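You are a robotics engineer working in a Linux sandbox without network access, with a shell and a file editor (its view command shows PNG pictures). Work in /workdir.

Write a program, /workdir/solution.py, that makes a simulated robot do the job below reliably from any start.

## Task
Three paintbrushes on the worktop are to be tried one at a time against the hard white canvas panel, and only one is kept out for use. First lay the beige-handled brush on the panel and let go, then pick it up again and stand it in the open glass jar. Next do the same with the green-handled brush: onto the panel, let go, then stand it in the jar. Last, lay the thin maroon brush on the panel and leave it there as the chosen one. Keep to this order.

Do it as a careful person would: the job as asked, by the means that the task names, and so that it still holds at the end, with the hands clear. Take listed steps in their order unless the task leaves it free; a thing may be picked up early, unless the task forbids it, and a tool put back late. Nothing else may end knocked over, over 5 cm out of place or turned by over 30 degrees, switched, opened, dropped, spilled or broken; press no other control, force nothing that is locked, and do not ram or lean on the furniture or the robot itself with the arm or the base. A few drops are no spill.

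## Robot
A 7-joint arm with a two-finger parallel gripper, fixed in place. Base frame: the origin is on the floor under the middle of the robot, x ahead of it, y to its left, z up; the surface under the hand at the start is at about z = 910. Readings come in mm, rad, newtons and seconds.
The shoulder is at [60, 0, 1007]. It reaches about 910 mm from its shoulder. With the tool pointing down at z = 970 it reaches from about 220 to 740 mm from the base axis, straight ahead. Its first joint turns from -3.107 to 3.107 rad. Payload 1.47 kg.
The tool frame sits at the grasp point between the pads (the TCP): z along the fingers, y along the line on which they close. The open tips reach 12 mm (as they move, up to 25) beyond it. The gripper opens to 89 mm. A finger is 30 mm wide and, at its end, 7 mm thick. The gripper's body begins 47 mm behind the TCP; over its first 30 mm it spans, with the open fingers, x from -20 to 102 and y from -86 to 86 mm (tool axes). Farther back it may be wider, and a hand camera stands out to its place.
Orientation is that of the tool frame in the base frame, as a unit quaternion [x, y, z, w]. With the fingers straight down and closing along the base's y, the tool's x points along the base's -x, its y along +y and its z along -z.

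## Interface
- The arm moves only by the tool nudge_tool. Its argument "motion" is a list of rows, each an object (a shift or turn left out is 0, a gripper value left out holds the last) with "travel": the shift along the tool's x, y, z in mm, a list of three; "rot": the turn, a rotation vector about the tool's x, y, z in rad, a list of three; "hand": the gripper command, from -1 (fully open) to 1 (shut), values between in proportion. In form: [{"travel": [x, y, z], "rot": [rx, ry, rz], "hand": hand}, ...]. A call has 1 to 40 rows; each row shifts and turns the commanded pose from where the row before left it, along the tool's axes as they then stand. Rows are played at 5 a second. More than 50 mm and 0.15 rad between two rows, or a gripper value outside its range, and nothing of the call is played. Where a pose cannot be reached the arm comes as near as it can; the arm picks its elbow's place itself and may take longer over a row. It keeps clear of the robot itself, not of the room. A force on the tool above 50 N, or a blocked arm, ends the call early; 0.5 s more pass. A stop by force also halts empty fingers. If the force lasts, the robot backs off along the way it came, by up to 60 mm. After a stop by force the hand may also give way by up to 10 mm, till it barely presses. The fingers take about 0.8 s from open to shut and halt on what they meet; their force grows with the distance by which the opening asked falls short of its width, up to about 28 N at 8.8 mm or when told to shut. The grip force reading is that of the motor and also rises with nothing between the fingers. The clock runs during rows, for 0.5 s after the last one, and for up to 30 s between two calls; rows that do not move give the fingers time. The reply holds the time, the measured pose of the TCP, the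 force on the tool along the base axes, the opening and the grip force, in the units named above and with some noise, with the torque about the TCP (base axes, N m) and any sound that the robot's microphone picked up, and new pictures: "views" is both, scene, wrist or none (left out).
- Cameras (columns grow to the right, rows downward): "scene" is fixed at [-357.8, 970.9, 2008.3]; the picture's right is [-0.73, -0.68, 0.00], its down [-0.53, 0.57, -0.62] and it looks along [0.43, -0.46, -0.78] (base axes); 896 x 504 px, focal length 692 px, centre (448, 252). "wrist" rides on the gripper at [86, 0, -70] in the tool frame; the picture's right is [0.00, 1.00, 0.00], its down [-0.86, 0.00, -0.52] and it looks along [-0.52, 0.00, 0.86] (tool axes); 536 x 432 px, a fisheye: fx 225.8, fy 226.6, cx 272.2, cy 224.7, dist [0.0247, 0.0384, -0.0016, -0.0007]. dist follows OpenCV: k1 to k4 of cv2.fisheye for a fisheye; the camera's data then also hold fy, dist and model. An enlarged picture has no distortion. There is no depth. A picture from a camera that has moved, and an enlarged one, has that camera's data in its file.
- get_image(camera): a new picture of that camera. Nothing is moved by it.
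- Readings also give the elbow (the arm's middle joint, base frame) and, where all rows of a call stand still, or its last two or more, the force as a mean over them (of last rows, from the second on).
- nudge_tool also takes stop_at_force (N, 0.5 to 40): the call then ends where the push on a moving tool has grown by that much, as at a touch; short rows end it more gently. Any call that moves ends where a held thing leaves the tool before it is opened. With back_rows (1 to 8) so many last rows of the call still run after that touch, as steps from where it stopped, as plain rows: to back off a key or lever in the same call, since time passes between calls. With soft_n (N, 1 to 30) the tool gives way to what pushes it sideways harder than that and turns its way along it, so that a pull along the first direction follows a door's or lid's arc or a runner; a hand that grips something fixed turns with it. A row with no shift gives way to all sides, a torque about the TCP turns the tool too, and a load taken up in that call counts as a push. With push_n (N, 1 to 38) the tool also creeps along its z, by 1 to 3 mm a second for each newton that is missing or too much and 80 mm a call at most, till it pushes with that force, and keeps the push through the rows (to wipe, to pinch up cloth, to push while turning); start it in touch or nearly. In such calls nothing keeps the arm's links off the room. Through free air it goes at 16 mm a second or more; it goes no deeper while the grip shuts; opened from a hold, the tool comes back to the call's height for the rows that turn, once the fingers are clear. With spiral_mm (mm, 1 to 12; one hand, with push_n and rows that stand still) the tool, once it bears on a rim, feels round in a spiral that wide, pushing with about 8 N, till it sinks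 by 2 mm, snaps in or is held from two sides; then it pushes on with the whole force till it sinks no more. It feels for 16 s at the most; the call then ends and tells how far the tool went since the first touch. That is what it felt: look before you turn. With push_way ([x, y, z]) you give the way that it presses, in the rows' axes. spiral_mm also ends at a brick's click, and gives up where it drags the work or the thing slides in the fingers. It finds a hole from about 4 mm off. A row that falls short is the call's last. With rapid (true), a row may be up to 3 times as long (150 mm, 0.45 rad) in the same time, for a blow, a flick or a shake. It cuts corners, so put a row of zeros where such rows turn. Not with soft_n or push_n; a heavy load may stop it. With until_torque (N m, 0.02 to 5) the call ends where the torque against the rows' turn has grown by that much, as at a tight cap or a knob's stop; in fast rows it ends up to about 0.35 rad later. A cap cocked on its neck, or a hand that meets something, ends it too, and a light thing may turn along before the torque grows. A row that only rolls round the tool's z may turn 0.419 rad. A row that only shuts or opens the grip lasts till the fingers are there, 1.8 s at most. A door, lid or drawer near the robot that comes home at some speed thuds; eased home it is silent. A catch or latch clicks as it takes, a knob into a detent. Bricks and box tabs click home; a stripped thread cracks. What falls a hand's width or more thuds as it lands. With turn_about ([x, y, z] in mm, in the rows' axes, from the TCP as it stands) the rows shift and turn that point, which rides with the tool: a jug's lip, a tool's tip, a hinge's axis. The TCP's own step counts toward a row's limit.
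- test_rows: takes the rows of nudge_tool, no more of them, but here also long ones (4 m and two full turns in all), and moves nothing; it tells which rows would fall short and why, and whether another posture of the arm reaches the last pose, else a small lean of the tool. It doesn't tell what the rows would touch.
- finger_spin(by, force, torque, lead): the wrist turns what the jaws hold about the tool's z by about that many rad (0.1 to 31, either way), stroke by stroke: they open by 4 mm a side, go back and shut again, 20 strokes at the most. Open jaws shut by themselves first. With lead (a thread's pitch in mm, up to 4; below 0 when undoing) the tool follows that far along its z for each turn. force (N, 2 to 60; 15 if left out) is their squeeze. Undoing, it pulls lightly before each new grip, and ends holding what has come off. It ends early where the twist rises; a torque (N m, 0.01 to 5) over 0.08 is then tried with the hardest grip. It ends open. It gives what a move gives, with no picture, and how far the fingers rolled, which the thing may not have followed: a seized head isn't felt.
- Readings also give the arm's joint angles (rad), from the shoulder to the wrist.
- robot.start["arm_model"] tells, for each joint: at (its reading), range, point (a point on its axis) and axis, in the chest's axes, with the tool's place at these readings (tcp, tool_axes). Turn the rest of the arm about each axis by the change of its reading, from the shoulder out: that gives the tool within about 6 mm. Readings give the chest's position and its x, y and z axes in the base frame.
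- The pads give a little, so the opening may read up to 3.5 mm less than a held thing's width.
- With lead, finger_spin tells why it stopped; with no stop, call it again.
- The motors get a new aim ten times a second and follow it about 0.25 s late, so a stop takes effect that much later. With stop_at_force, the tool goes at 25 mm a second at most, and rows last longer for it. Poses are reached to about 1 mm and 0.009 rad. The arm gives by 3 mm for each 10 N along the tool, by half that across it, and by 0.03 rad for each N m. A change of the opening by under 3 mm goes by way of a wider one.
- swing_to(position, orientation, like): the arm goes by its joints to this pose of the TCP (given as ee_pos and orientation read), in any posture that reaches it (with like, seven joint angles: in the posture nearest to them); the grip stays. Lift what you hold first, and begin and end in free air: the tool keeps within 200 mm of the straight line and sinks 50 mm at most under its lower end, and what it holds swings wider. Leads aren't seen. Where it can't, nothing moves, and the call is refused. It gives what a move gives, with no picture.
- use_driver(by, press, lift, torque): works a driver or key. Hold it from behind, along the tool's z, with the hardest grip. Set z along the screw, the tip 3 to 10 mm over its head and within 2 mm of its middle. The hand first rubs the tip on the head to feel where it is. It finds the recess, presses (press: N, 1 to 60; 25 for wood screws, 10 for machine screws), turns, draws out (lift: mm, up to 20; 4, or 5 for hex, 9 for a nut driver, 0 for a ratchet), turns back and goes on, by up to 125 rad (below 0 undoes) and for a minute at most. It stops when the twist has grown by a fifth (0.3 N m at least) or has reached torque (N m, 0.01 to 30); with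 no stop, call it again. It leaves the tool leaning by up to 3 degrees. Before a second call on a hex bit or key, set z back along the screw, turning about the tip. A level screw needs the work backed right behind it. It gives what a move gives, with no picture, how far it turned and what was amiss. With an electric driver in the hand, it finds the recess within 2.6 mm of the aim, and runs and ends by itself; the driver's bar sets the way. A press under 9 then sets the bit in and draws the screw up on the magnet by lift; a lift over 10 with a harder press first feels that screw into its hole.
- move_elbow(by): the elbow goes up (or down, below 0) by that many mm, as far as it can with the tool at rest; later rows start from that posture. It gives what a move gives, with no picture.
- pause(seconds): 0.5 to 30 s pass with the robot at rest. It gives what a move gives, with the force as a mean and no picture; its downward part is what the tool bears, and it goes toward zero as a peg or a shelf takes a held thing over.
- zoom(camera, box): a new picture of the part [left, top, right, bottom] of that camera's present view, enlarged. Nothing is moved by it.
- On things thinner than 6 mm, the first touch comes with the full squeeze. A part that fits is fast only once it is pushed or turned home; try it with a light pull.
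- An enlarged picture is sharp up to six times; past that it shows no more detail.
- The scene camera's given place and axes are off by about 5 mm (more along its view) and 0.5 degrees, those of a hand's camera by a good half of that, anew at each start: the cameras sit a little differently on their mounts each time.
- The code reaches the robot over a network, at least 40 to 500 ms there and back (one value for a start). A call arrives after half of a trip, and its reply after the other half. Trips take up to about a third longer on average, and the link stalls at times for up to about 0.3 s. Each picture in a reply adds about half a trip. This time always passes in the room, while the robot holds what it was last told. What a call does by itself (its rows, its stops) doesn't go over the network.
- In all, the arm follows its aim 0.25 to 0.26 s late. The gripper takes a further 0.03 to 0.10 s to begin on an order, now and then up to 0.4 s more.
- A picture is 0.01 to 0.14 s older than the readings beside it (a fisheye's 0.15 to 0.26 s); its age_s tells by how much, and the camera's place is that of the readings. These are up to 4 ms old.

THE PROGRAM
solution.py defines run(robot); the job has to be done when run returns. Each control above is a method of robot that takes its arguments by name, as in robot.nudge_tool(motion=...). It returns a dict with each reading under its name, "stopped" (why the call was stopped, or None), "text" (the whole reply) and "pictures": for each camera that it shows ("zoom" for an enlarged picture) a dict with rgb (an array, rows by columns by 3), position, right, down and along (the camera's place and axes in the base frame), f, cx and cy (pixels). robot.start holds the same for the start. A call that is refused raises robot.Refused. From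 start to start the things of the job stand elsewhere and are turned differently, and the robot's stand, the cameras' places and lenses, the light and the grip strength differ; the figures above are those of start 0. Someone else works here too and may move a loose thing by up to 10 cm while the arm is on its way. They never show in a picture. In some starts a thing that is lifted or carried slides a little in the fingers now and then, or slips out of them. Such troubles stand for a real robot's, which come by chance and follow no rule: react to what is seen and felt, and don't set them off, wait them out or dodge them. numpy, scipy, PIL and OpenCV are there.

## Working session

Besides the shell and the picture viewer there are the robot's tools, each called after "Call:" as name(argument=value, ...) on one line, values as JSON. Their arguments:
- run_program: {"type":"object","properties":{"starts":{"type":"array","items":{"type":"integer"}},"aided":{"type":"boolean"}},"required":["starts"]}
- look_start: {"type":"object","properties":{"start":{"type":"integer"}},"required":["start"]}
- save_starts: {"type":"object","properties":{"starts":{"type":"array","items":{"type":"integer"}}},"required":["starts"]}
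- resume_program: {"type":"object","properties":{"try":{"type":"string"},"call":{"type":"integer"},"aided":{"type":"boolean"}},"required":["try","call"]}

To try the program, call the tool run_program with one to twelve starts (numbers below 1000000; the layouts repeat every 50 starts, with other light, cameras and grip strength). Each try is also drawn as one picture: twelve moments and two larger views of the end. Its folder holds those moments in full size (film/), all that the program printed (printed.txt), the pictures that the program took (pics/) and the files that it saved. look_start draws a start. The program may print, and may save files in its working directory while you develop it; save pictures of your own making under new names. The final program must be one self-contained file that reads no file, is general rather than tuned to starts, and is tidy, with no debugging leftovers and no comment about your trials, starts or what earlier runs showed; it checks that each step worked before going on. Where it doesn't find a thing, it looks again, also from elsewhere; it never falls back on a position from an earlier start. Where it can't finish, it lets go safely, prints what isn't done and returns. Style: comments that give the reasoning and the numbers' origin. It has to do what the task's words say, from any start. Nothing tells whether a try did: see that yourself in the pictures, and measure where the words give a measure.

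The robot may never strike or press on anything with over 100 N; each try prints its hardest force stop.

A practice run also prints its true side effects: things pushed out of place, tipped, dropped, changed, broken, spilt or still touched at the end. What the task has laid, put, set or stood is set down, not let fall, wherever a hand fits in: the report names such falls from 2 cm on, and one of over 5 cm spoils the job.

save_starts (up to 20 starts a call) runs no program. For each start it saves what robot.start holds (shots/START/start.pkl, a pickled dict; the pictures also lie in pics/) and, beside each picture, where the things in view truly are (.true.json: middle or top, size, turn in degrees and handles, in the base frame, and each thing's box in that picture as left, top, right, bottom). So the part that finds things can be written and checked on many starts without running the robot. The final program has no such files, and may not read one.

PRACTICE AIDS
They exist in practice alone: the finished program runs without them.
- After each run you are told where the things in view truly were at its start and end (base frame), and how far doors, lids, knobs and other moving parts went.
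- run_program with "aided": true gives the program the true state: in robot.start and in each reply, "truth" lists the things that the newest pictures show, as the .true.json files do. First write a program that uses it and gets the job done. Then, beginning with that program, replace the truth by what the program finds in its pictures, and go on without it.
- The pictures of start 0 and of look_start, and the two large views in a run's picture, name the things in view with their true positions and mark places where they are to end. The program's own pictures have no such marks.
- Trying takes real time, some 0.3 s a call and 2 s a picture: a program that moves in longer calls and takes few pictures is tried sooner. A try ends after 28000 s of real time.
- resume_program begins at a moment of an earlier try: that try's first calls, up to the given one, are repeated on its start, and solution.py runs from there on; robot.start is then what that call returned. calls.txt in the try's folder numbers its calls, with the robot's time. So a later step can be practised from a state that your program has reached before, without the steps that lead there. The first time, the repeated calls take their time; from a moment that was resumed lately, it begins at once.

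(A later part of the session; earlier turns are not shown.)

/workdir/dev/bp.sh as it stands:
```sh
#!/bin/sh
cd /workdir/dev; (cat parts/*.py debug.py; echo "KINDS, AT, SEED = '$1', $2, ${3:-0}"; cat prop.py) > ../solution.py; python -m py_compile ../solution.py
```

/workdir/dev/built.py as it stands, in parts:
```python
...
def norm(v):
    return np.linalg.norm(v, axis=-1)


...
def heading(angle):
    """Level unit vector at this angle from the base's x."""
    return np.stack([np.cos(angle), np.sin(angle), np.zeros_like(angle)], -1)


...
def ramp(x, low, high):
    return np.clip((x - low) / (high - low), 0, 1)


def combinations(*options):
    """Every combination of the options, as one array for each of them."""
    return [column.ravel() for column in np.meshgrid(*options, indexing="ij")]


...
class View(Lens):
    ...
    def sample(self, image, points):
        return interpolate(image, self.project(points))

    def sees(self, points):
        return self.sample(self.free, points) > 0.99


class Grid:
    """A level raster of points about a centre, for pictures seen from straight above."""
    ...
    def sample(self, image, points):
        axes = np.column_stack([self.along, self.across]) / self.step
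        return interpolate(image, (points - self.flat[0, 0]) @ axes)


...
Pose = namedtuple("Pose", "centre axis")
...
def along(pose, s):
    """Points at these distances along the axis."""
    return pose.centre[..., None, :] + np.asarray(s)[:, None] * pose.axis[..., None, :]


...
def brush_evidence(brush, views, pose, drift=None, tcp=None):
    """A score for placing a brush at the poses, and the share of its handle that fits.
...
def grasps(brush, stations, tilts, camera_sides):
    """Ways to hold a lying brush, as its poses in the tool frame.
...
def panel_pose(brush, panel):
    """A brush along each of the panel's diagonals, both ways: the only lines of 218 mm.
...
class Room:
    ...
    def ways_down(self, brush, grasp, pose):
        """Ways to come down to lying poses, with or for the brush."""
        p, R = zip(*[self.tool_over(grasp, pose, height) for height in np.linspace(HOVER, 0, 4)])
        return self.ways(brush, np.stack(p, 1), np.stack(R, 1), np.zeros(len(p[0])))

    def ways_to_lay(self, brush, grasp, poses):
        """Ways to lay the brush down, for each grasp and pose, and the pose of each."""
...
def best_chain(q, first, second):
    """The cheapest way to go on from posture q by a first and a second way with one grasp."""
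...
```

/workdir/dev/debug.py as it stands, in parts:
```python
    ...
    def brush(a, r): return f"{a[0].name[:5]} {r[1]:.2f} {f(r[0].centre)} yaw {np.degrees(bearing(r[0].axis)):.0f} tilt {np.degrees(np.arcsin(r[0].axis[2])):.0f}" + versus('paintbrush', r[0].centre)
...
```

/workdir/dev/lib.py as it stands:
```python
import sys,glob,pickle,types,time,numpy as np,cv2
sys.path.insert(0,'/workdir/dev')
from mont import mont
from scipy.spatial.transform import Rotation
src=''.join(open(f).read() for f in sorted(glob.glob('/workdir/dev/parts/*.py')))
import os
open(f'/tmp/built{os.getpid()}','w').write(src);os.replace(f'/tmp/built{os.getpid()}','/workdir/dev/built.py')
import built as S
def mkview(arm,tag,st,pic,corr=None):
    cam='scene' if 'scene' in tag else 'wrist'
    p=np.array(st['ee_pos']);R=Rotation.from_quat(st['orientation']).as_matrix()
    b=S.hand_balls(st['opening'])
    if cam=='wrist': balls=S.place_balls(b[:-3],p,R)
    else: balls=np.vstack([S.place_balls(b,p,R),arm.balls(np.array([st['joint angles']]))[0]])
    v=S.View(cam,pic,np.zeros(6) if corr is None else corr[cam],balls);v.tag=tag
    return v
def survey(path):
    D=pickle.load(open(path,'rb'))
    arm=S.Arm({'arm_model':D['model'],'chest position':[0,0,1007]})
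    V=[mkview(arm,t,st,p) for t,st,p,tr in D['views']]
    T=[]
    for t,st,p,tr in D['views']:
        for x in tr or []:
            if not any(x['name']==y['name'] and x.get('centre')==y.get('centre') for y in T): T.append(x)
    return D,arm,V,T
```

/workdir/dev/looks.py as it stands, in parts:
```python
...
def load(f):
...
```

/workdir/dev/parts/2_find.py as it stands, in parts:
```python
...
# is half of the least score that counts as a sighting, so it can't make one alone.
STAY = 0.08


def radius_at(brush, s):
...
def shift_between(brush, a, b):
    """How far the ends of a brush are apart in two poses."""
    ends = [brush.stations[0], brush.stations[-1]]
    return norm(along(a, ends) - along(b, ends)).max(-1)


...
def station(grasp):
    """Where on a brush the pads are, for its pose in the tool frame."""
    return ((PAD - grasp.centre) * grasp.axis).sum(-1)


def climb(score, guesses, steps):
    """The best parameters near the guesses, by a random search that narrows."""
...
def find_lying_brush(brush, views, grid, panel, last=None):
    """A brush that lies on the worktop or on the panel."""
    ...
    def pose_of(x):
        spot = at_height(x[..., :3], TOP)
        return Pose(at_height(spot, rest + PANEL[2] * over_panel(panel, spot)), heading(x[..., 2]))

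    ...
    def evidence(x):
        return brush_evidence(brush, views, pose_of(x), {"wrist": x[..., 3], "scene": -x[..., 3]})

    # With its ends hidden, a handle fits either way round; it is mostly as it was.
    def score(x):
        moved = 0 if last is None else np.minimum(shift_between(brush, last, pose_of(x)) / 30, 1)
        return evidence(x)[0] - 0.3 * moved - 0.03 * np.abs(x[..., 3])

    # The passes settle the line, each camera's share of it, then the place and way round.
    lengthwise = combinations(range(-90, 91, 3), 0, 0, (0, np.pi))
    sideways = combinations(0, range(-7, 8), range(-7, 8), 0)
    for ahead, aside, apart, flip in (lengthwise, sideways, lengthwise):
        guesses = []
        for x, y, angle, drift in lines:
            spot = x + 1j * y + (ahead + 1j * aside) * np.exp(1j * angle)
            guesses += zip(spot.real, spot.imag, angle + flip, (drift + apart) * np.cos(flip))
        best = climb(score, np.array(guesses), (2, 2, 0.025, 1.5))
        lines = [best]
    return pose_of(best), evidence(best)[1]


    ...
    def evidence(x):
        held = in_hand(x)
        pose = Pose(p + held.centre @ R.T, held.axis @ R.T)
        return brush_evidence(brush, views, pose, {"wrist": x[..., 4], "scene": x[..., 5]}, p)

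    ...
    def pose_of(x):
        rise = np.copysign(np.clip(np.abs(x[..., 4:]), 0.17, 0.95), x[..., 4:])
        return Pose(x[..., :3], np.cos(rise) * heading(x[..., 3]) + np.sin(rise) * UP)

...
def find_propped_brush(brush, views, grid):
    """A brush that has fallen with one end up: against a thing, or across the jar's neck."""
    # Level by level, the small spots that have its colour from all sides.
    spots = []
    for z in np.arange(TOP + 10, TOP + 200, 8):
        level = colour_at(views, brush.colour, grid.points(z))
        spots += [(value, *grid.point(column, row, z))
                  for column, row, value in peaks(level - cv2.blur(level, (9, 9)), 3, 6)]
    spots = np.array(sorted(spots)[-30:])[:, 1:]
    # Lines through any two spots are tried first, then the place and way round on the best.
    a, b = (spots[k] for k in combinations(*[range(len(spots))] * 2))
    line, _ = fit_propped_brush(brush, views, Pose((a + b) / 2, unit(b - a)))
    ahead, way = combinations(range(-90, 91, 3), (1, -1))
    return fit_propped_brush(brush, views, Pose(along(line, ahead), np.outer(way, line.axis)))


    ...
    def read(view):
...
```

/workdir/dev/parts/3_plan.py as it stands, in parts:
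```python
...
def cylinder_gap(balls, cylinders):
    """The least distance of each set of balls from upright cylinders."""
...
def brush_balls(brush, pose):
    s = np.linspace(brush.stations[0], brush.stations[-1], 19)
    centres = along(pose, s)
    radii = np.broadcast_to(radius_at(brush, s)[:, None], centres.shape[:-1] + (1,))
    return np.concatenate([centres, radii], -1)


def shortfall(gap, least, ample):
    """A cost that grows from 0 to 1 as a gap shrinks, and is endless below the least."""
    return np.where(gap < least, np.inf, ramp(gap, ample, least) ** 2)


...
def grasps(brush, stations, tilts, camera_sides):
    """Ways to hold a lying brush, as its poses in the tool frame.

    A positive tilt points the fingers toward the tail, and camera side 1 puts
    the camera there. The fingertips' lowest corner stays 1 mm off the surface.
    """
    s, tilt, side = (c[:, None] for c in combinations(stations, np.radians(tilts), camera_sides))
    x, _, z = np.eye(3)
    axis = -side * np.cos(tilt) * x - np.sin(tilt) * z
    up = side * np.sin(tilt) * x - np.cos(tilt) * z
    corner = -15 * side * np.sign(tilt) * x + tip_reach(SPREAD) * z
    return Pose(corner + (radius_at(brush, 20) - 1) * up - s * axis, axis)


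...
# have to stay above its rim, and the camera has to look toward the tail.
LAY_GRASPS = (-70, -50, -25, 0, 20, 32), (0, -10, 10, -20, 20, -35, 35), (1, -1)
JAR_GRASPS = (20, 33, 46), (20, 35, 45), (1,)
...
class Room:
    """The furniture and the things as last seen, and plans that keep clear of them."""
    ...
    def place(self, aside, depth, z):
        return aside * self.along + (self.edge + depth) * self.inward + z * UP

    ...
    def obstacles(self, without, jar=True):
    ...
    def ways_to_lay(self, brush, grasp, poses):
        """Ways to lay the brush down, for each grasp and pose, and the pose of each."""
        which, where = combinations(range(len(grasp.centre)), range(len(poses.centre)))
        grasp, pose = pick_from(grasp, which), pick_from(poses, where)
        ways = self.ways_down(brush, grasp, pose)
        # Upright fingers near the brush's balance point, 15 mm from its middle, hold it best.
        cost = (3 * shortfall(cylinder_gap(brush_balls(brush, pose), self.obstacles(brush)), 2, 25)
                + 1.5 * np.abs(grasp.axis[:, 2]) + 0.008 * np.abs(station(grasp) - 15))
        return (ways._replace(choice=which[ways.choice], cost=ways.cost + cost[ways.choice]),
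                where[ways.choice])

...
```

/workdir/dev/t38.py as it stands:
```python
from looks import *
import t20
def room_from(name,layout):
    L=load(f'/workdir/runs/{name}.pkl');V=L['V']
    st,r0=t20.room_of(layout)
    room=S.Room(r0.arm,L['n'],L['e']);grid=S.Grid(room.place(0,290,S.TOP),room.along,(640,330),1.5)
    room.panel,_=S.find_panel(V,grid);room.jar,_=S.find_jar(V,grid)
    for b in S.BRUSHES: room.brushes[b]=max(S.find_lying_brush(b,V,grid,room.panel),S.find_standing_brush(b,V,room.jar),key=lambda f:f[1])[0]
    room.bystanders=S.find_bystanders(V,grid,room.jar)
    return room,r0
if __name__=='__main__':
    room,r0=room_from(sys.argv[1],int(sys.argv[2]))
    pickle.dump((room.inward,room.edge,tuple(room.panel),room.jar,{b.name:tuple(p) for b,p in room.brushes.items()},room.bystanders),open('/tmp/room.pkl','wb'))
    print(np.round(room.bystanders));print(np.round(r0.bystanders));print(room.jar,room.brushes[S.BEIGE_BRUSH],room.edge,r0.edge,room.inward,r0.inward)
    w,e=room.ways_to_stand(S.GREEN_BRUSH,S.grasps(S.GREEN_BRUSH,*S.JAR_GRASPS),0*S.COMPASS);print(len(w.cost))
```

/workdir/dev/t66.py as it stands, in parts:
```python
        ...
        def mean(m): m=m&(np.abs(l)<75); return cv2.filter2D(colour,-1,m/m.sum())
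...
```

View /workdir/dev/m.png

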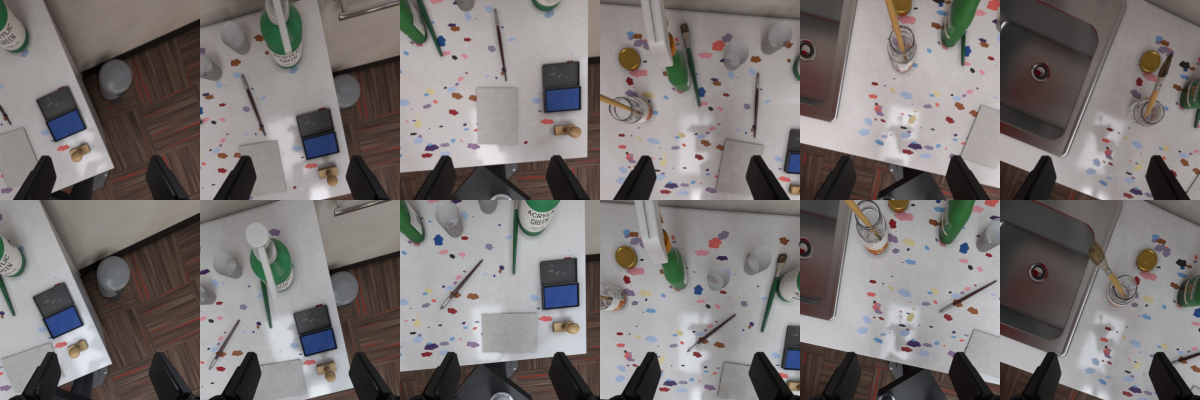

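```bash
cd /workdir/dev; cat > t69.py <<'E'
from t38 import *
B,G,M=S.BRUSHES
for name,lay in (('035_start169',19),('035_start171',1)):
    F=sorted(glob.glob(f'/workdir/runs/{name}/look*.pkl'))
    room,r0=room_from(f'{name}/{F[-1].split("/")[-1][:-4]}',lay)
    print(name,room.brushes[G],np.round(room.bystanders).tolist())
    g=S.grasps(G,(-105,-95,-85,-70),(0,-10,10,-20,20,-35,35,-50,50),(1,-1))
    s,t,c=S.combinations((-105,-95,-85,-70),(0,-10,10,-20,20,-35,35,-50,50),(1,-1))
    w=room.ways_down(G,g,room.brushes[G]);on=room.ways_to_lay(G,g,S.panel_pose(G,room.panel))[0]
    ch=S.best_chain(None,w,on)
    for k in np.unique(w.choice): print(' ',s[k],t[k],c[k],'%.1f %.1f'%(w.cost[w.choice==k].min(),ch[w.choice==k].min()))
E
python t69.py
```

```text
035_start169 Pose(centre=array([480.84983534, 641.05374682, 916.8       ]), axis=array([0.49888759, 0.8666667 , 0.        ])) [[424.0, 626.0, 28.0, 910.0, 1030.0], [444.0, 646.0, 28.0, 910.0, 1030.0], [417.0, 619.0, 21.0, 1030.0, 1136.0], [433.0, 635.0, 21.0, 1030.0, 1136.0], [448.0, 651.0, 18.0, 1030.0, 1136.0], [465.0, 667.0, 16.0, 1030.0, 1136.0], [741.0, 404.0, 48.0, 910.0, 1110.0], [741.0, 404.0, 78.0, 1075.0, 1110.0], [497.0, 109.0, 35.0, 910.0, 935.0], [497.0, 109.0, 20.0, 910.0, 990.0], [582.0, 572.0, 32.0, 910.0, 963.0], [692.0, 536.0, 32.0, 910.0, 963.0]]
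  -105 -20 1 3.1 5.3
  -105 -35 1 0.7 4.6
  -105 -35 -1 1.8 5.5
  -105 -50 -1 0.9 5.5
  -95 -35 1 1.9 5.7
  -95 -35 -1 2.9 6.4
  -95 -50 -1 1.5 6.0
  -85 -50 -1 3.0 7.4
035_start171 Pose(centre=array([615.48608848, 401.87297989, 916.8       ]), axis=array([-0.81673198, -0.57701722,  0.        ])) [[424.0, 620.0, 28.0, 910.0, 1030.0], [444.0, 640.0, 28.0, 910.0, 1030.0], [417.0, 613.0, 21.0, 1030.0, 1136.0], [433.0, 629.0, 21.0, 1030.0, 1136.0], [448.0, 644.0, 18.0, 1030.0, 1136.0], [464.0, 661.0, 16.0, 1030.0, 1136.0], [666.0, 375.0, 48.0, 910.0, 1110.0], [666.0, 375.0, 78.0, 1075.0, 1110.0], [493.0, 110.0, 35.0, 910.0, 935.0], [493.0, 110.0, 20.0, 910.0, 990.0], [508.0, 543.0, 32.0, 910.0, 963.0], [618.0, 508.0, 32.0, 910.0, 963.0]]
```

```bash
cd /workdir/dev; grep "lying_brush green" ../runs/035_start171/log.txt | tail -5 | cut -c1-120; cat > t70.py <<'E'
from looks import *
F=sorted(glob.glob(f'/workdir/runs/035_start171/look*.pkl'));L=load(F[-1]);V=L['V'];G=S.GREEN_BRUSH
true=S.Pose(np.array([616,405,916.8]),S.heading(np.radians(38.)))
ims=[]
for flip in(1,-1):
    for a in range(-40,41,10):
        p=S.Pose(true.centre+a*true.axis,flip*true.axis)
        print(flip,a,max((S.brush_evidence(G,V,S.Pose(p.centre+d*np.cross(S.UP,p.axis),p.axis))[0].round(1),d) for d in range(-4,5)),end=' | ')
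    print()
for v in V:
    pts=S.along(true,np.arange(-150,150,.7))[:,None]+np.arange(-25,25,.7)[:,None]*np.cross(S.UP,true.axis)
    if v.sees(pts).mean()>.3: ims+=[v.sample(v.data['rgb'],pts)[::-1,:,::-1].astype(np.uint8)]
cv2.imwrite('m.png',np.hstack(ims))
E
python t70.py
```

```text
 259.8   lying_brush green 0.40 [616 402 917] yaw -145 tilt 0 err [-0 -3 -0] yaw 38 tilt 145
 320.0   lying_brush green 0.40 [616 402 917] yaw -145 tilt 0 err [-0 -3 -0] yaw 38 tilt 145
 379.2   lying_brush green 0.41 [616 402 917] yaw -145 tilt 0 err [-0 -3 -0] yaw 38 tilt 145
 437.3   lying_brush green 0.40 [615 402 917] yaw -145 tilt 0 err [-1 -3 -0] yaw 38 tilt 145
 492.8   lying_brush green 0.40 [616 402 917] yaw -145 tilt 0 err [-0 -3 -0] yaw 38 tilt 145
1 -40 (np.float64(7.2), -1) | 1 -30 (np.float64(5.7), 0) | 1 -20 (np.float64(6.5), -1) | 1 -10 (np.float64(5.0), 0) | 1 0 (np.float64(9.8), -1) | 1 10 (np.float64(6.5), -1) | 1 20 (np.float64(6.1), -1) | 1 30 (np.float64(5.8), -1) | 1 40 (np.float64(4.7), -1) | 
-1 -40 (np.float64(6.2), 1) | -1 -30 (np.float64(5.2), 1) | -1 -20 (np.float64(5.7), 1) | -1 -10 (np.float64(6.2), 1) | -1 0 (np.float64(7.1), 1) | -1 10 (np.float64(5.2), 2) | -1 20 (np.float64(4.1), 1) | -1 30 (np.float64(3.1), 3) | -1 40 (np.float64(2.0), 2) | 
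```

View /workdir/dev/m.png

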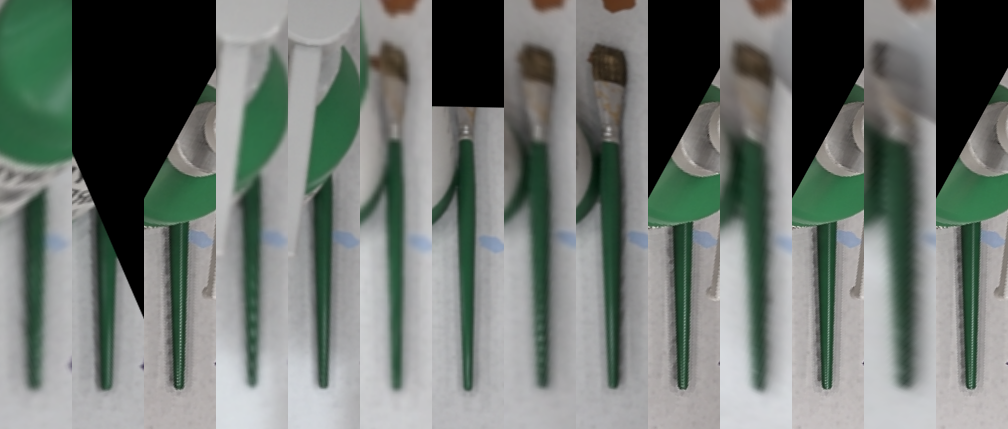

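```bash
cd /workdir/dev; python - <<'E'
def sub(f,a,b):
    s=open(f).read(); assert s.count(a)==1,(f,a,s.count(a)); open(f,'w').write(s.replace(a,b))
sub('parts/2_find.py','''    # The passes settle the line, each camera's share of it, then the place and way round.
    lengthwise = combinations(range(-90, 91, 3), 0, 0, (0, np.pi))
    sideways = combinations(0, range(-7, 8), range(-7, 8), 0)
    for ahead, aside, apart, flip in (lengthwise, sideways, lengthwise):
        guesses = []
        for x, y, angle, drift in lines:
            spot = x + 1j * y + (ahead + 1j * aside) * np.exp(1j * angle)
            guesses += zip(spot.real, spot.imag, angle + flip, (drift + apart) * np.cos(flip))
        best = climb(score, np.array(guesses), (2, 2, 0.025, 1.5))
        lines = [best]
    return pose_of(best), evidence(best)[1]
''','''    def search(lines, ahead=0, aside=0, apart=0, flip=0):
        guesses, (ahead, aside, apart, flip) = [], combinations(ahead, aside, apart, flip)
        for x, y, angle, drift in lines:
            spot = x + 1j * y + (ahead + 1j * aside) * np.exp(1j * angle)
            guesses += zip(spot.real, spot.imag, angle + flip, (drift + apart) * np.cos(flip))
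        return climb(score, np.array(guesses), (2, 2, 0.025, 1.5))

    # The passes settle the line, each camera's share of it, then the place for each way round.
    line = search(lines, ahead=LENGTHWISE, flip=(0, np.pi))
    line = search([line], aside=range(-7, 8), apart=range(-7, 8))
    best = max((search([line], ahead=LENGTHWISE, flip=flip) for flip in (0, np.pi)), key=score)
    return pose_of(best), evidence(best)[1]
''')
sub('parts/2_find.py','''combinations(range(-90, 91, 3), (1, -1))''','''combinations(LENGTHWISE, (1, -1))''')
sub('parts/2_find.py','''STAY = 0.08
''','''STAY = 0.08
LENGTHWISE = range(-90, 91, 3)    # how far a brush's middle may be from a spot of its handle
''')
sub('parts/3_plan.py','''    s, tilt, side = (c[:, None] for c in combinations(stations, np.radians(tilts), camera_sides))
''','''    stations = np.maximum(stations, brush.stations[0] + 25)    # all of the pads on the handle
    s, tilt, side = (c[:, None] for c in combinations(stations, np.radians(tilts), camera_sides))
''')
sub('parts/3_plan.py','''LAY_GRASPS = (-70, -50,''','''LAY_GRASPS = (-95, -70, -50,''')
sub('parts/3_plan.py','''        cost = (3 * shortfall(cylinder_gap(brush_balls(brush, pose), self.obstacles(brush)), 2, 25)
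                + 1.5 * np.abs(grasp.axis[:, 2]) + 0.008 * np.abs(station(grasp) - 15))
''','''        # Its thin tail is the last resort, for when the rest lies against a bottle.
        cost = (3 * shortfall(cylinder_gap(brush_balls(brush, pose), self.obstacles(brush)), 2, 25)
                + 1.5 * np.abs(grasp.axis[:, 2]) + 0.008 * np.abs(station(grasp) - 15)
                + 4 * ramp(station(grasp), -72, -82))
''')
E
python - <<'E'
import glob
open('/workdir/dev/v6.py','w').write(''.join(open(f).read() for f in sorted(glob.glob('/workdir/dev/parts_v6/*.py'))))
E
cat > t71.py <<'E'
from looks import *
import v6,re
from multiprocessing import Pool
cv2.setNumThreads(1)
def cases():
    out=[]
    for f in sorted(glob.glob('/workdir/runs/*/log.txt')):
        d=f[:-8];look=None
        if int(d.split('/')[-1][:3])<12: continue
        for l in open(f):
            m=re.search(r'  (look\d\d)$',l.rstrip())
            if m: look=m.group(1)
            m=re.search(r'lying_brush (\w+) ([\d.]+) \[(.*?)\] yaw (\S+) tilt \S+ err \[(.*?)\] yaw (\S+)',l)
            if m and look and float(m.group(2))>.3:
                c=np.array(m.group(3).split(),float);e=np.array(m.group(5).split(),float)
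                if abs(e[2])<4 and S.norm(e)<60: out.append((f'{d}/{look}.pkl',m.group(1),c-e,float(m.group(6))))
    return out
def one(case):
    f,name,c,yaw=case
    try: L=load(f)
    except Exception: return None
    V=L['V'];room=S.Room(None,L['n'],L['e']);b=[x for x in S.BRUSHES if x.name.startswith(name)][0]
    true=S.Pose(c,S.heading(np.radians(yaw)))
    P=[x for x in L['truth'] or [] if 'canvas' in x['name'] and 'centre' in x]
    panel=S.Pose(np.array(P[0]['centre']),S.heading(np.radians(P[0]['yaw']+90))) if P else S.Pose(np.zeros(3),S.heading(0.))
    if L['kind']=='survey': grid=S.Grid(room.place(0,290,S.TOP),room.along,(640,330),1.5);last=None
    else: grid=S.Grid(c,room.along,(230,230),1.5);last=S.Pose(c+[1.5,-1,0],true.axis)
    r=[]
    for mod in(v6,S):
        t=time.time();p,s=mod.find_lying_brush(b,V,grid,panel,last);r.append((S.shift_between(b,p,true),s,time.time()-t))
    return f[14:],name,L['kind'],r
if __name__=='__main__':
    C=cases();print(len(C));rng=np.random.default_rng(0)
    C=[c for c in C if rng.random()<(.55 if c[1]=='maroo' else .2)];print(len(C))
    with Pool(2) as p: R=[r for r in p.map(one,C,4) if r]
    pickle.dump(R,open('/tmp/r71.pkl','wb'))
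    A=np.array([r[3] for r in R])
    for k in(0,1): print(np.percentile(A[:,k,0],(50,90,99)).round(1),(A[:,k,0]>10).sum(),A[:,k,2].mean())
    for r in R:
        if max(r[3][0][0],r[3][1][0])>9: print(r[:3],np.round(r[3],2).tolist())
E
time python t71.py
```

```text
936
257
[  2.2   4.4 255. ] 12 1.8669385242091079
[  2.1   4.  246.5] 11 2.3274729391016384
('014_start102/look10.pkl', 'maroo', 'survey') [[34.45, 0.55, 5.35], [202.48, 0.43, 6.68]]
('015_start103/look00.pkl', 'maroo', 'survey') [[204.09, 0.6, 5.2], [2.04, 0.83, 6.61]]
('015_start107/look99.pkl', 'green', 'look') [[247.87, 0.29, 0.75], [267.53, 0.41, 0.9]]
('015_start107/look99.pkl', 'green', 'look') [[267.89, 0.42, 0.74], [267.22, 0.42, 0.89]]
('015_start107/look99.pkl', 'green', 'look') [[243.71, 0.41, 0.71], [5.89, 0.62, 0.87]]
('015_start107/look99.pkl', 'green', 'look') [[242.97, 0.41, 0.73], [243.79, 0.41, 0.92]]
('015_start107/look99.pkl', 'green', 'look') [[244.67, 0.42, 0.73], [244.63, 0.41, 0.88]]
('015_start107/look99.pkl', 'green', 'look') [[246.49, 0.42, 0.7], [246.52, 0.42, 0.89]]
('015_start107/look99.pkl', 'green', 'look') [[264.01, 0.28, 0.71], [246.43, 0.42, 0.87]]
('015_start107/look99.pkl', 'green', 'look') [[9.7, 0.61, 0.72], [241.01, 0.41, 0.86]]
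('015_start107/look99.pkl', 'green', 'look') [[241.8, 0.42, 0.7], [10.32, 0.62, 0.88]]
('015_start107/look99.pkl', 'green', 'look') [[6.21, 0.62, 0.8], [20.81, 0.64, 1.19]]
('015_start107/look99.pkl', 'green', 'look') [[241.86, 0.42, 0.83], [240.83, 0.41, 0.97]]
('035_start168/look17.pkl', 'maroo', 'survey') [[756.72, 0.48, 4.53], [1.89, 0.56, 5.78]]
real	9m27.175s
user	17m49.909s
sys	0m27.773s
```

```bash
cd /workdir/dev; grep -c "look1[0-9][0-9]" ../runs/015_start107/log.txt; cat > t72.py <<'E'
from looks import *
L=load('/workdir/runs/014_start102/look10.pkl');V=L['V'];G=S.MAROON_BRUSH
T=[x for x in L['truth'] if 'maroon' in x['name']][0];print(T)
true=S.Pose(np.array(T['centre']),S.heading(np.radians(T['yaw'])))
ims=[]
for v in V:
    pts=S.along(true,np.arange(-150,150,.7))[:,None]+np.arange(-25,25,.7)[:,None]*np.cross(S.UP,true.axis)
    if v.sees(pts).mean()>.3: ims+=[v.sample(v.data['rgb'],pts)[::-1,:,::-1].astype(np.uint8)]
cv2.imwrite('m.png',np.hstack(ims))
E
python t72.py; diff <(cat parts_v6/*.py) <(cat parts/*.py) | grep -c '^[<>]'; awk 'length>100' parts/*.py
```

```text
100
{'name': 'short maroon paintbrush', 'centre': [484.0, 514.0, 914.0], 'size': [200.0, 9.0, 9.0], 'yaw': 123.0, 'tilt': 21, 'foot_top_z': [906.0, 922.0]}
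144
```

View /workdir/dev/m.png

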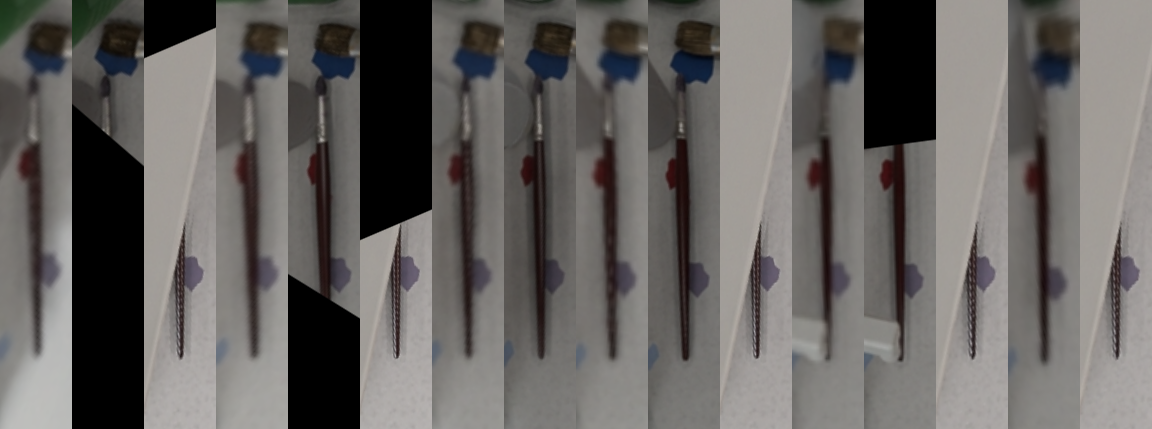

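```bash
cd /workdir/dev; ./bp.sh cup "(1,3,5,5)" 2; wc -l ../solution.py
```

```text
1893 ../solution.py
```

Call:
run_program(starts=[169,171], aided=true)

```text
start 169: the program ran to its end; ended at 542 s after 382 calls; force stops 0; side effects: none; picture: runs/036_start169/film.png
truly, at the start (base frame, mm): flat paintbrush middle [177.0, 488.0, 917.0], turned 135.0 degrees; small canvas panel middle [388.0, 298.0, 912.0], turned 130.0 degrees; brush jar top [274.0, 647.0, 914.0], turned 62.0 degrees; flat paintbrush middle [275.0, 519.0, 917.0], turned 139.0 degrees; short maroon paintbrush middle [557.0, 422.0, 914.0], turned 50.0 degrees; glass jar middle [274.0, 647.0, 961.0], turned 62.0 degrees
truly, at the end (base frame, mm): flat paintbrush middle [270.0, 668.0, 1023.0], turned 95.0 degrees; small canvas panel middle [386.0, 297.0, 912.0], turned 131.0 degrees; brush jar top [274.0, 647.0, 914.0], turned 62.0 degrees; flat paintbrush middle [284.0, 667.0, 1025.0], turned 87.0 degrees; short maroon paintbrush middle [386.0, 299.0, 918.0], turned 77.0 degrees; glass jar middle [274.0, 647.0, 961.0], turned 62.0 degrees; water mister trigger middle [458.0, 671.0, 1090.0], turned to -0.0 degrees (shut 0.0, open 20.0); water mister middle [441.0, 646.0, 1022.0], turned -125.0 degrees
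truly, parts that move: water mister trigger turns from 0 (shut) to 20 (open) degrees: -0 at the start, -0 to -0 on the way, -0 at the end; tap spout turns from 0 (shut) to 60 (open) degrees: 0 at the start, 0 to 0 on the way, 0 at the end; green paint pump head slides from 0 (shut) to 20 (open) mm: -0 at the start, -0 to -0 on the way, -0 at the end
247 FAULT cup green brush [611. 507. 957.] [-0.39  0.86  0.33]
247 Setback: the green brush has slipped out of the fingers
540 Done: two brushes stand in the jar, the maroon one lies on the panel.

start 171: the program ran to its end; ended at 503 s after 377 calls; force stops 0; side effects: none; picture: runs/036_start171/film.png
truly, at the start (base frame, mm): flat paintbrush middle [198.0, 431.0, 917.0], turned 128.0 degrees; small canvas panel middle [374.0, 226.0, 912.0], turned -140.0 degrees; brush jar top [240.0, 719.0, 914.0], turned -24.0 degrees; flat paintbrush middle [194.0, 569.0, 917.0], turned 137.0 degrees; short maroon paintbrush middle [395.0, 438.0, 914.0], turned 177.0 degrees; rubber stamp middle [497.0, 108.0, 949.0], turned -45.0 degrees; ink pad middle [585.0, 203.0, 918.0], turned -45.0 degrees; green paint pump head middle [658.0, 370.0, 1095.0], slid to -0.0 (shut 0.0, open 20.0)
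truly, at the end (base frame, mm): flat paintbrush middle [224.0, 734.0, 1023.0], turned 140.0 degrees; small canvas panel middle [367.0, 225.0, 912.0], turned -140.0 degrees; brush jar top [240.0, 719.0, 914.0], turned -24.0 degrees; flat paintbrush middle [218.0, 722.0, 1025.0], turned 145.0 degrees; short maroon paintbrush middle [364.0, 226.0, 918.0], turned 167.0 degrees; water mister trigger middle [458.0, 671.0, 1090.0], turned to -0.0 degrees (shut 0.0, open 20.0); water mister middle [441.0, 646.0, 1022.0], turned -125.0 degrees; glass jar middle [240.0, 719.0, 961.0], turned -24.0 degrees; mixing cup middle [510.0, 548.0, 936.0], turned 135.0 degrees; green paint pump head middle [658.0, 370.0, 1095.0], slid to -0.0 (shut 0.0, open 20.0)
truly, parts that move: green paint pump head slides from 0 (shut) to 20 (open) mm: -0 at the start, -0 to -0 on the way, -0 at the end; water mister trigger turns from 0 (shut) to 20 (open) degrees: -0 at the start, -0 to -0 on the way, -0 at the end; tap spout turns from 0 (shut) to 60 (open) degrees: 0 at the start, 0 to 0 on the way, 0 at the end; tap lever turns from 0 (shut) to 40 (open) degrees: -0 at the start, -0 to -0 on the way, -0 at the end
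346 FAULT cup maroon brush [523. 496. 964.] [-0.26  0.91  0.33]
346 Setback: the maroon brush has slipped out of the fingers
502 Done: two brushes stand in the jar, the maroon one lies on the panel.
```

```bash
cd /workdir/runs; for s in 169 171; do echo == $s; awk '/FAULT/{f=1} f' 036_start$s/log.txt | grep "LAY_FLAT\|PUT_ASIDE\|ropped\|held_brush\|TRY_ON" | head -8 | cut -c1-150; done; cd ../dev; (cat parts/*.py debug.py; echo "LAY_GRASPS = (-95,), (-20, -35), (1, -1)") > ../solution.py; python -m py_compile ../solution.py
```

```text
== 169
 276.7   ropped_brush green 0.80 [627 503 948] yaw 112 tilt 18 err [1 -1 -2] yaw 112 tilt 86
 276.7   ropped_brush green 0.80 [627 503 948] yaw 112 tilt 18 err [1 -1 -2] yaw 112 tilt 86
 276.7 LAY_FLAT green brush
 316.2   ropped_brush green 0.80 [626 502 950] yaw 113 tilt 19 err [0 -2 0] yaw 112 tilt 86
 330.3   held_brush green 0.67 station 16 (slid 0) pivot -0.5 yaw 112 tilt 20 err [-1 -2 0] yaw 112 tilt 88 TRUE-in-hand [-14.2 0.4 14.2]
 330.3 PUT_ASIDE
 336.1   held_brush green 0.82 station 17 (slid -1) pivot -0.2 yaw 136 tilt -0 err [1 -2 -0] yaw 136 tilt 124 TRUE-in-hand [-14.3 0.3 14.2]
 352.4 TRY_ON_PANEL green brush
== 171
 375.1   ropped_brush maroo 0.83 [521 470 946] yaw 109 tilt 20 err [-1 1 -0] yaw 110 tilt 99
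 375.1   ropped_brush maroo 0.83 [521 470 946] yaw 109 tilt 20 err [-1 1 0] yaw 110 tilt 99
 375.1 LAY_FLAT maroon brush
 415.0   ropped_brush maroo 0.80 [521 470 946] yaw 109 tilt 20 err [-1 1 -0] yaw 110 tilt 99
 428.8   held_brush maroo 0.77 station -1 (slid -1) pivot 0.0 yaw 110 tilt 21 err [0 -0 -0] yaw 110 tilt 98 TRUE-in-hand [0.9 -0.2 15.0]
 428.8 PUT_ASIDE
 432.4   held_brush maroo 0.76 station -2 (slid 1) pivot 0.5 yaw 175 tilt 1 err [-1 1 -2] yaw 176 tilt 81 TRUE-in-hand [0.9 -0.4 14.3]
 448.2 TRY_ON_PANEL maroon brush
```

Call:
run_program(starts=[172,173,174], aided=true)

```text
start 172: the program ran to its end; ended at 592 s after 437 calls; force stops 0; side effects: none; picture: runs/037_start172/film.png
truly, at the start (base frame, mm): flat paintbrush middle [28.0, 467.0, 917.0], turned 135.0 degrees; small canvas panel middle [269.0, 240.0, 912.0], turned -95.0 degrees; brush jar top [80.0, 657.0, 914.0], turned 55.0 degrees; flat paintbrush middle [92.0, 530.0, 917.0], turned 135.0 degrees; short maroon paintbrush middle [357.0, 403.0, 914.0], turned 150.0 degrees; glass jar middle [80.0, 657.0, 961.0], turned 55.0 degrees
truly, at the end (base frame, mm): flat paintbrush middle [91.0, 676.0, 1023.0], turned 62.0 degrees; small canvas panel middle [277.0, 249.0, 912.0], turned -94.0 degrees; brush jar top [80.0, 657.0, 914.0], turned 55.0 degrees; flat paintbrush middle [78.0, 679.0, 1025.0], turned 70.0 degrees; short maroon paintbrush middle [357.0, 403.0, 914.0], turned 150.0 degrees; green paint pump head middle [581.0, 376.0, 1095.0], slid to -0.0 (shut 0.0, open 20.0); rubber stamp middle [426.0, 108.0, 949.0], turned -45.0 degrees; ink pad middle [515.0, 203.0, 918.0], turned -45.0 degrees; green paint pump middle [596.0, 391.0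, 988.0], turned -45.0 degrees; mixing cup middle [433.0, 554.0, 936.0], turned 135.0 degrees; water mister trigger middle [387.0, 671.0, 1090.0], turned to -0.0 degrees (shut 0.0, open 20.0); water mister middle [370.0, 646.0, 1022.0], turned -125.0 degrees; top sink unit drawer middle [359.0, 383.0, 787.0], slid to 0.0 (shut 0.0, open 475.0); mixing cup middle [544.0, 516.0, 936.0], turned 135.0 degrees
truly, parts that move: water mister trigger turns from 0 (shut) to 20 (open) degrees: -0 at the start, -0 to -0 on the way, -0 at the end; green paint pump head slides from 0 (shut) to 20 (open) mm: -0 at the start, -0 to -0 on the way, -0 at the end; top sink unit drawer slides from 0 (shut) to 475 (open) mm: 0 at the start, 0 to 0 on the way, 0 at the end; second sink unit drawer slides from 0 (shut) to 475 (open) mm: 0 at the start, 0 to 0 on the way, 0 at the end; tap spout turns from 0 (shut) to 60 (open) degrees: 0 at the start, 0 to 0 on the way, 0 at the end; tap lever turns from 0 (shut) to 40 (open) degrees: -0 at the start, -0 to -0 on the way, -0 at the end
303 Setback: no free way for the arm
363 Setback: no free way for the arm
420 Setback: no free way for the arm
477 Setback: no free way for the arm
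532 Setback: no free way for the arm
588 Setback: no free way for the arm
592 Not done: the maroon brush is still to be laid on the panel

start 173: the program ran to its end; ended at 548 s after 317 calls; force stops 0; side effects: none; picture: runs/037_start173/film.png
truly, at the start (base frame, mm): flat paintbrush middle [76.0, 585.0, 917.0], turned 145.0 degrees; small canvas panel middle [348.0, 314.0, 912.0], turned 162.0 degrees; flat paintbrush middle [195.0, 662.0, 917.0], turned 126.0 degrees; short maroon paintbrush middle [486.0, 515.0, 914.0], turned 101.0 degrees; glass jar middle [310.0, 514.0, 961.0], turned 140.0 degrees
truly, at the end (base frame, mm): flat paintbrush middle [295.0, 530.0, 1023.0], turned 138.0 degrees; small canvas panel middle [348.0, 314.0, 912.0], turned 162.0 degrees; flat paintbrush middle [195.0, 662.0, 917.0], turned 126.0 degrees; short maroon paintbrush middle [486.0, 515.0, 914.0], turned 101.0 degrees; glass jar middle [310.0, 514.0, 961.0], turned 140.0 degrees; rubber stamp middle [497.0, 179.0, 949.0], turned -45.0 degrees; ink pad middle [585.0, 274.0, 918.0], turned -45.0 degrees; water mister middle [441.0, 716.0, 1022.0], turned -125.0 degrees; water mister trigger middle [458.0, 741.0, 1090.0], turned to -0.0 degrees (shut 0.0, open 20.0); green paint pump head middle [737.0, 476.0, 1095.0], slid to -0.0 (shut 0.0, open 20.0)
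truly, parts that move: water mister trigger turns from 0 (shut) to 20 (open) degrees: -0 at the start, -0 to -0 on the way, -0 at the end; green paint pump head slides from 0 (shut) to 20 (open) mm: -0 at the start, -0 to -0 on the way, -0 at the end
210 Setback: no free way for the arm
277 Setback: no free way for the arm
343 Setback: no free way for the arm
411 Setback: no free way for the arm
477 Setback: no free way for the arm
542 Setback: no free way for the arm
548 Not done: the green brush is still to be laid on the panel; the green brush is still to be stood in the jar; the maroon brush is still to be laid on the panel

start 174: the program ran to its end; ended at 354 s after 295 calls; force stops 0; side effects: none; picture: runs/037_start174/film.png
truly, at the start (base frame, mm): flat paintbrush middle [98.0, 417.0, 917.0], turned 127.0 degrees; small canvas panel middle [297.0, 283.0, 912.0], turned -135.0 degrees; brush jar top [217.0, 841.0, 914.0], turned -49.0 degrees; flat paintbrush middle [74.0, 558.0, 917.0], turned 137.0 degrees; short maroon paintbrush middle [315.0, 466.0, 914.0], turned 151.0 degrees
truly, at the end (base frame, mm): flat paintbrush middle [201.0, 856.0, 1023.0], turned 133.0 degrees; small canvas panel middle [298.0, 287.0, 912.0], turned -135.0 degrees; brush jar top [217.0, 841.0, 914.0], turned -49.0 degrees; flat paintbrush middle [234.0, 827.0, 1025.0], turned -64.0 degrees; short maroon paintbrush middle [301.0, 285.0, 918.0], turned 171.0 degrees; water mister trigger middle [423.0, 706.0, 1090.0], turned to -0.0 degrees (shut 0.0, open 20.0); water mister middle [405.0, 681.0, 1022.0], turned -125.0 degrees; mixing cup middle [479.0, 543.0, 936.0], turned 135.0 degrees
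truly, parts that move: water mister trigger turns from 0 (shut) to 20 (open) degrees: -0 at the start, -0 to -0 on the way, -0 at the end; green paint pump head slides from 0 (shut) to 20 (open) mm: -0 at the start, -0 to -0 on the way, -0 at the end; top sink unit drawer slides from 0 (shut) to 475 (open) mm: 0 at the start, 0 to 0 on the way, 0 at the end; second sink unit drawer slides from 0 (shut) to 475 (open) mm: 0 at the start, 0 to 0 on the way, 0 at the end; tap spout turns from 0 (shut) to 60 (open) degrees: 0 at the start, 0 to 0 on the way, 0 at the end; tap lever turns from 0 (shut) to 40 (open) degrees: -0 at the start, -0 to -0 on the way, -0 at the end
353 Done: two brushes stand in the jar, the maroon one lies on the panel.
```

```bash
cd /workdir/runs; for s in 172 173 174; do echo == $s; grep "held_brush.*station -\|TRY_ON" 037_start$s/log.txt | uniq | head -14 | cut -c1-135; done; cd ../dev; cat > t73.py <<'E'
from t38 import *
B,G,M=S.BRUSHES
for name,b in (('037_start172',M),('037_start173',G)):
    F=sorted(glob.glob(f'/workdir/runs/{name}/look*.pkl'))
    room,r0=room_from(f'{name}/{F[-1].split("/")[-1][:-4]}',1)
    g=S.grasps(b,*S.LAY_GRASPS)
    w=room.ways_down(b,g,room.brushes[b]);on=room.ways_to_lay(b,g,S.panel_pose(b,room.panel))[0]
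    ch=S.best_chain(None,w,on);k=w.choice[np.argmin(ch)]
    print(name,np.isfinite(ch).sum(),'best %.1f station %.0f'%(ch.min(),S.station(g)[k]))
E
python t73.py
```

```text
== 172
  22.3 TRY_ON_PANEL beige brush
  79.6   held_brush beige 0.83 station -83 (slid 0) pivot 0.0 yaw 135 tilt -0 err [1 -0 -0] yaw 135 tilt 1 TRUE-in-hand [76.8 -0.1 52.1
  90.1   held_brush beige 0.90 station -82 (slid -1) pivot -0.7 yaw -38 tilt -1 err [-2 1 -1] yaw -38 tilt 1 TRUE-in-hand [76.1 -1.1 55
  94.2   held_brush beige 0.90 station -82 (slid 0) pivot 0.1 yaw -39 tilt 0 err [-2 2 -1] yaw -39 tilt 0 TRUE-in-hand [76.9 -1.0 55.0]
 179.6 TRY_ON_PANEL green brush
 206.2   held_brush green 0.80 station -83 (slid 1) pivot -0.6 yaw 135 tilt -1 err [0 -1 -1] yaw 135 tilt 2 TRUE-in-hand [76.3 0.4 52.1
 216.1   held_brush green 0.88 station -82 (slid -1) pivot -0.1 yaw -39 tilt -0 err [-1 1 -1] yaw -40 tilt 1 TRUE-in-hand [75.6 -1.4 55
 220.2   held_brush green 0.88 station -82 (slid 0) pivot 0.1 yaw -40 tilt 0 err [-2 0 -2] yaw -40 tilt 1 TRUE-in-hand [76.1 -1.7 54.7]
 300.6 TRY_ON_PANEL maroon brush
 330.1 TRY_ON_PANEL maroon brush
 387.6 TRY_ON_PANEL maroon brush
 444.1 TRY_ON_PANEL maroon brush
 498.6 TRY_ON_PANEL maroon brush
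 554.1 TRY_ON_PANEL maroon brush
== 173
  29.2 TRY_ON_PANEL beige brush
  95.1   held_brush beige 0.88 station -82 (slid -0) pivot -0.0 yaw 146 tilt 0 err [1 -0 -1] yaw 146 tilt 1 TRUE-in-hand [76.9 -1.9 50.
 101.6   held_brush beige 0.86 station -82 (slid -0) pivot -0.5 yaw 108 tilt -1 err [1 -1 -1] yaw 108 tilt 1 TRUE-in-hand [76.7 -1.6 51
 107.6   held_brush beige 0.86 station -82 (slid 0) pivot 0.2 yaw 108 tilt 0 err [0 -1 -1] yaw 108 tilt 1 TRUE-in-hand [76.7 -1.5 50.9]
 203.8 TRY_ON_PANEL green brush
 242.3 TRY_ON_PANEL green brush
 308.9 TRY_ON_PANEL green brush
 376.6 TRY_ON_PANEL green brush
 442.5 TRY_ON_PANEL green brush
 508.2 TRY_ON_PANEL green brush
== 174
  24.4 TRY_ON_PANEL beige brush
  80.5   held_brush beige 0.84 station -84 (slid -0) pivot 0.1 yaw 127 tilt 0 err [3 -1 -2] yaw 128 tilt 1 TRUE-in-hand [79.4 -0.5 52.2
  87.1   held_brush beige 0.76 station -84 (slid 0) pivot -0.8 yaw 100 tilt -1 err [0 -2 -0] yaw 100 tilt 1 TRUE-in-hand [78.8 -0.1 53.
  91.3   held_brush beige 0.85 station -84 (slid 0) pivot 0.4 yaw 99 tilt 0 err [0 -2 -0] yaw 99 tilt 1 TRUE-in-hand [79.1 -0.2 53.0]
 174.6 TRY_ON_PANEL green brush
 205.1   held_brush green 0.84 station -84 (slid 0) pivot -0.0 yaw 137 tilt 0 err [2 -1 -2] yaw 137 tilt 1 TRUE-in-hand [78.9 -0.5 52.1
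 213.4   held_brush green 0.84 station -85 (slid 1) pivot -0.3 yaw -10 tilt -0 err [-1 0 -2] yaw -10 tilt 1 TRUE-in-hand [79.2 -0.4 52.
 217.5   held_brush green 0.85 station -84 (slid -1) pivot 0.0 yaw -9 tilt -0 err [-2 -0 -0] yaw -9 tilt 1 TRUE-in-hand [78.6 -1.0 53.2
 297.9 TRY_ON_PANEL maroon brush
 323.8   held_brush maroo 0.84 station -65 (slid 2) pivot 0.3 yaw 152 tilt 1 err [-1 1 1] yaw 152 tilt 2 TRUE-in-hand [56.8 -0.2 47.1]
 327.2   held_brush maroo 0.81 station -64 (slid -0) pivot 0.1 yaw 173 tilt 0 err [-2 -0 3] yaw 172 tilt 2 TRUE-in-hand [56.3 -0.3 47.0
 331.6   held_brush maroo 0.88 station -65 (slid 0) pivot -0.1 yaw 170 tilt -0 err [-1 -0 2] yaw 169 tilt 2 TRUE-in-hand [57.0 0.1 47.2
037_start172 422 best 0.6 station 20
037_start173 3 best 3.1 station -39
```

```bash
cd /workdir/dev; python - <<'E'
f='parts/3_plan.py';s=open(f).read()
a="# all of the pads on the handle";assert s.count(a)==1
open(f,'w').write(s.replace(a,"# the pads are 30 mm wide"))
E
./build.sh final; rm -rf parts_v7; cp -r parts parts_v7; md5sum ../solution.py; awk 'length>100' ../solution.py; python -m pyflakes ../solution.py 2>&1 | head; grep -n "open(\|pickle\|truth\|FAULT" ../solution.py; diff <(cat parts_v6/*.py) ../solution.py | grep '^>' | cut -c3- | sed -n '50,135p'
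```

```text
1773 ../solution.py
4feed6c7cc6c2d91ad7a4c355273146e  ../solution.py
python3.13: No module named pyflakes
                + 1.5 * np.abs(grasp.axis[:, 2]) + 0.008 * np.abs(station(grasp) - 15)
                + 4 * ramp(station(grasp), -72, -82))
    def drawing(self, brush, grasp, roll):
        """The tool's places, and its one orientation, to take a propped brush and draw it clear."""
        pose = self.brushes[brush]
        rising = pose.axis * np.sign(pose.axis[2])
        low, roll = pose.centre - brush.stations[-1] * rising, np.asarray(roll)[..., None]
        # Out of the jar's neck it has to come lengthwise; off anything else it is lifted.
        inside = norm((low - self.jar)[:2]) < JAR_RADIUS
        out = inside * max(JAR_RIM - low[2], 0) * rising / rising[2]
        p, R = tool_pose(grasp, pose, np.cos(roll) * UP + np.sin(roll) * unit(np.cross(UP, rising)))
        back = WITHDRAWAL * R[..., 2]
        return np.stack([p - back, p - back / 2, p, p + out, p + out + 40 * UP], -2), R

    def ways_to_draw(self, brush, grasp):
        """Ways to take a propped brush, for each grasp and roll about it, and the roll of each."""
        which, roll = combinations(range(len(grasp.centre)), np.linspace(-1.2, 1.2, 9))
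        p, R = self.drawing(brush, pick_from(grasp, which), roll)
        ways = self.ways(brush, p, np.stack([R] * p.shape[1], 1), 0.5 * np.abs(roll))
        return ways._replace(choice=which[ways.choice]), roll[ways.choice]

        self.dropped = {}        # where a brush slipped, until it is in the hand again
            brush, self.held = self.held, None
            self.dropped[brush] = self.hand.p
            raise Setback(f"the {brush.name} has slipped out of the fingers")
                found = max(find_lying_brush(brush, views, grid, panel),
                            find_standing_brush(brush, views, jar), key=lambda found: found[1])
                if brush in self.dropped:
                    # It may also have come to rest on something, within its length of the hand.
                    around = Grid(self.dropped[brush], room.along, (260, 260), 3.0)
                    found = max(found, find_propped_brush(brush, views, around),
                                key=lambda found: brush_evidence(brush, views, found[0])[0])
                brushes[brush], seen[brush.name] = found[0], found[1] > BRUSH_SEEN
        room.brushes = {brush: pose for brush, pose in room.brushes.items() if seen[brush.name]}
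        self.places.append(self.grip(brush, grasp))
        self.glide(*self.refuge)
        self.see_held(self.look(self.places[-1].centre + HOVER * UP))

    def grip(self, brush, grasp):
        """Shut the fingers on a brush, and return the pose that it is taken from."""
        hand = self.hand
        pose = self.room.brushes.pop(brush)
        self.dropped.pop(brush, None)
        return pose
    def lay_flat(self, brush):
        """Take a brush that has fallen with one end up, and put it aside."""
        hand, room = self.hand, self.room
        # No surface tells its height here, so the fingers reach 6 mm farther round it.
        options = grasps(brush, *LAY_GRASPS)
        options = options._replace(centre=options.centre - (0, 0, 6))
        hand.set_opening(SPREAD)
        ways, rolls = room.ways_to_draw(brush, options)
        onward, _ = room.ways_to_lay(brush, options, stack(*self.places))
        best = self.take_best(ways, best_chain(hand.q, ways, onward))
        grasp, pose = pick_from(options, ways.choice[best]), room.brushes[brush]
        views = self.look(at_height(pose.centre, TOP), 240)
        room.brushes[brush], score = fit_propped_brush(brush, views, stack(pose))
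        if score < BRUSH_SEEN:
            raise Setback(f"the {brush.name} isn't in sight")
        (_, before, hold, out, clear), R = room.drawing(brush, grasp, rolls[best])
        self.glide(before, R)
        hand.glide(hold, R, step=3.0, touch=TOUCH)
        self.grip(brush, grasp)
        self.refuge = clear, R
        self.glide(out, R)
        self.glide(clear, R)
        self.see_held(self.look(hand.p))
        self.put_aside()

        room = self.room
        steps = [(self.lay_flat, brush, "laid flat") for brush, pose in room.brushes.items()
                 if not (lies(pose) or stands(pose))]
```

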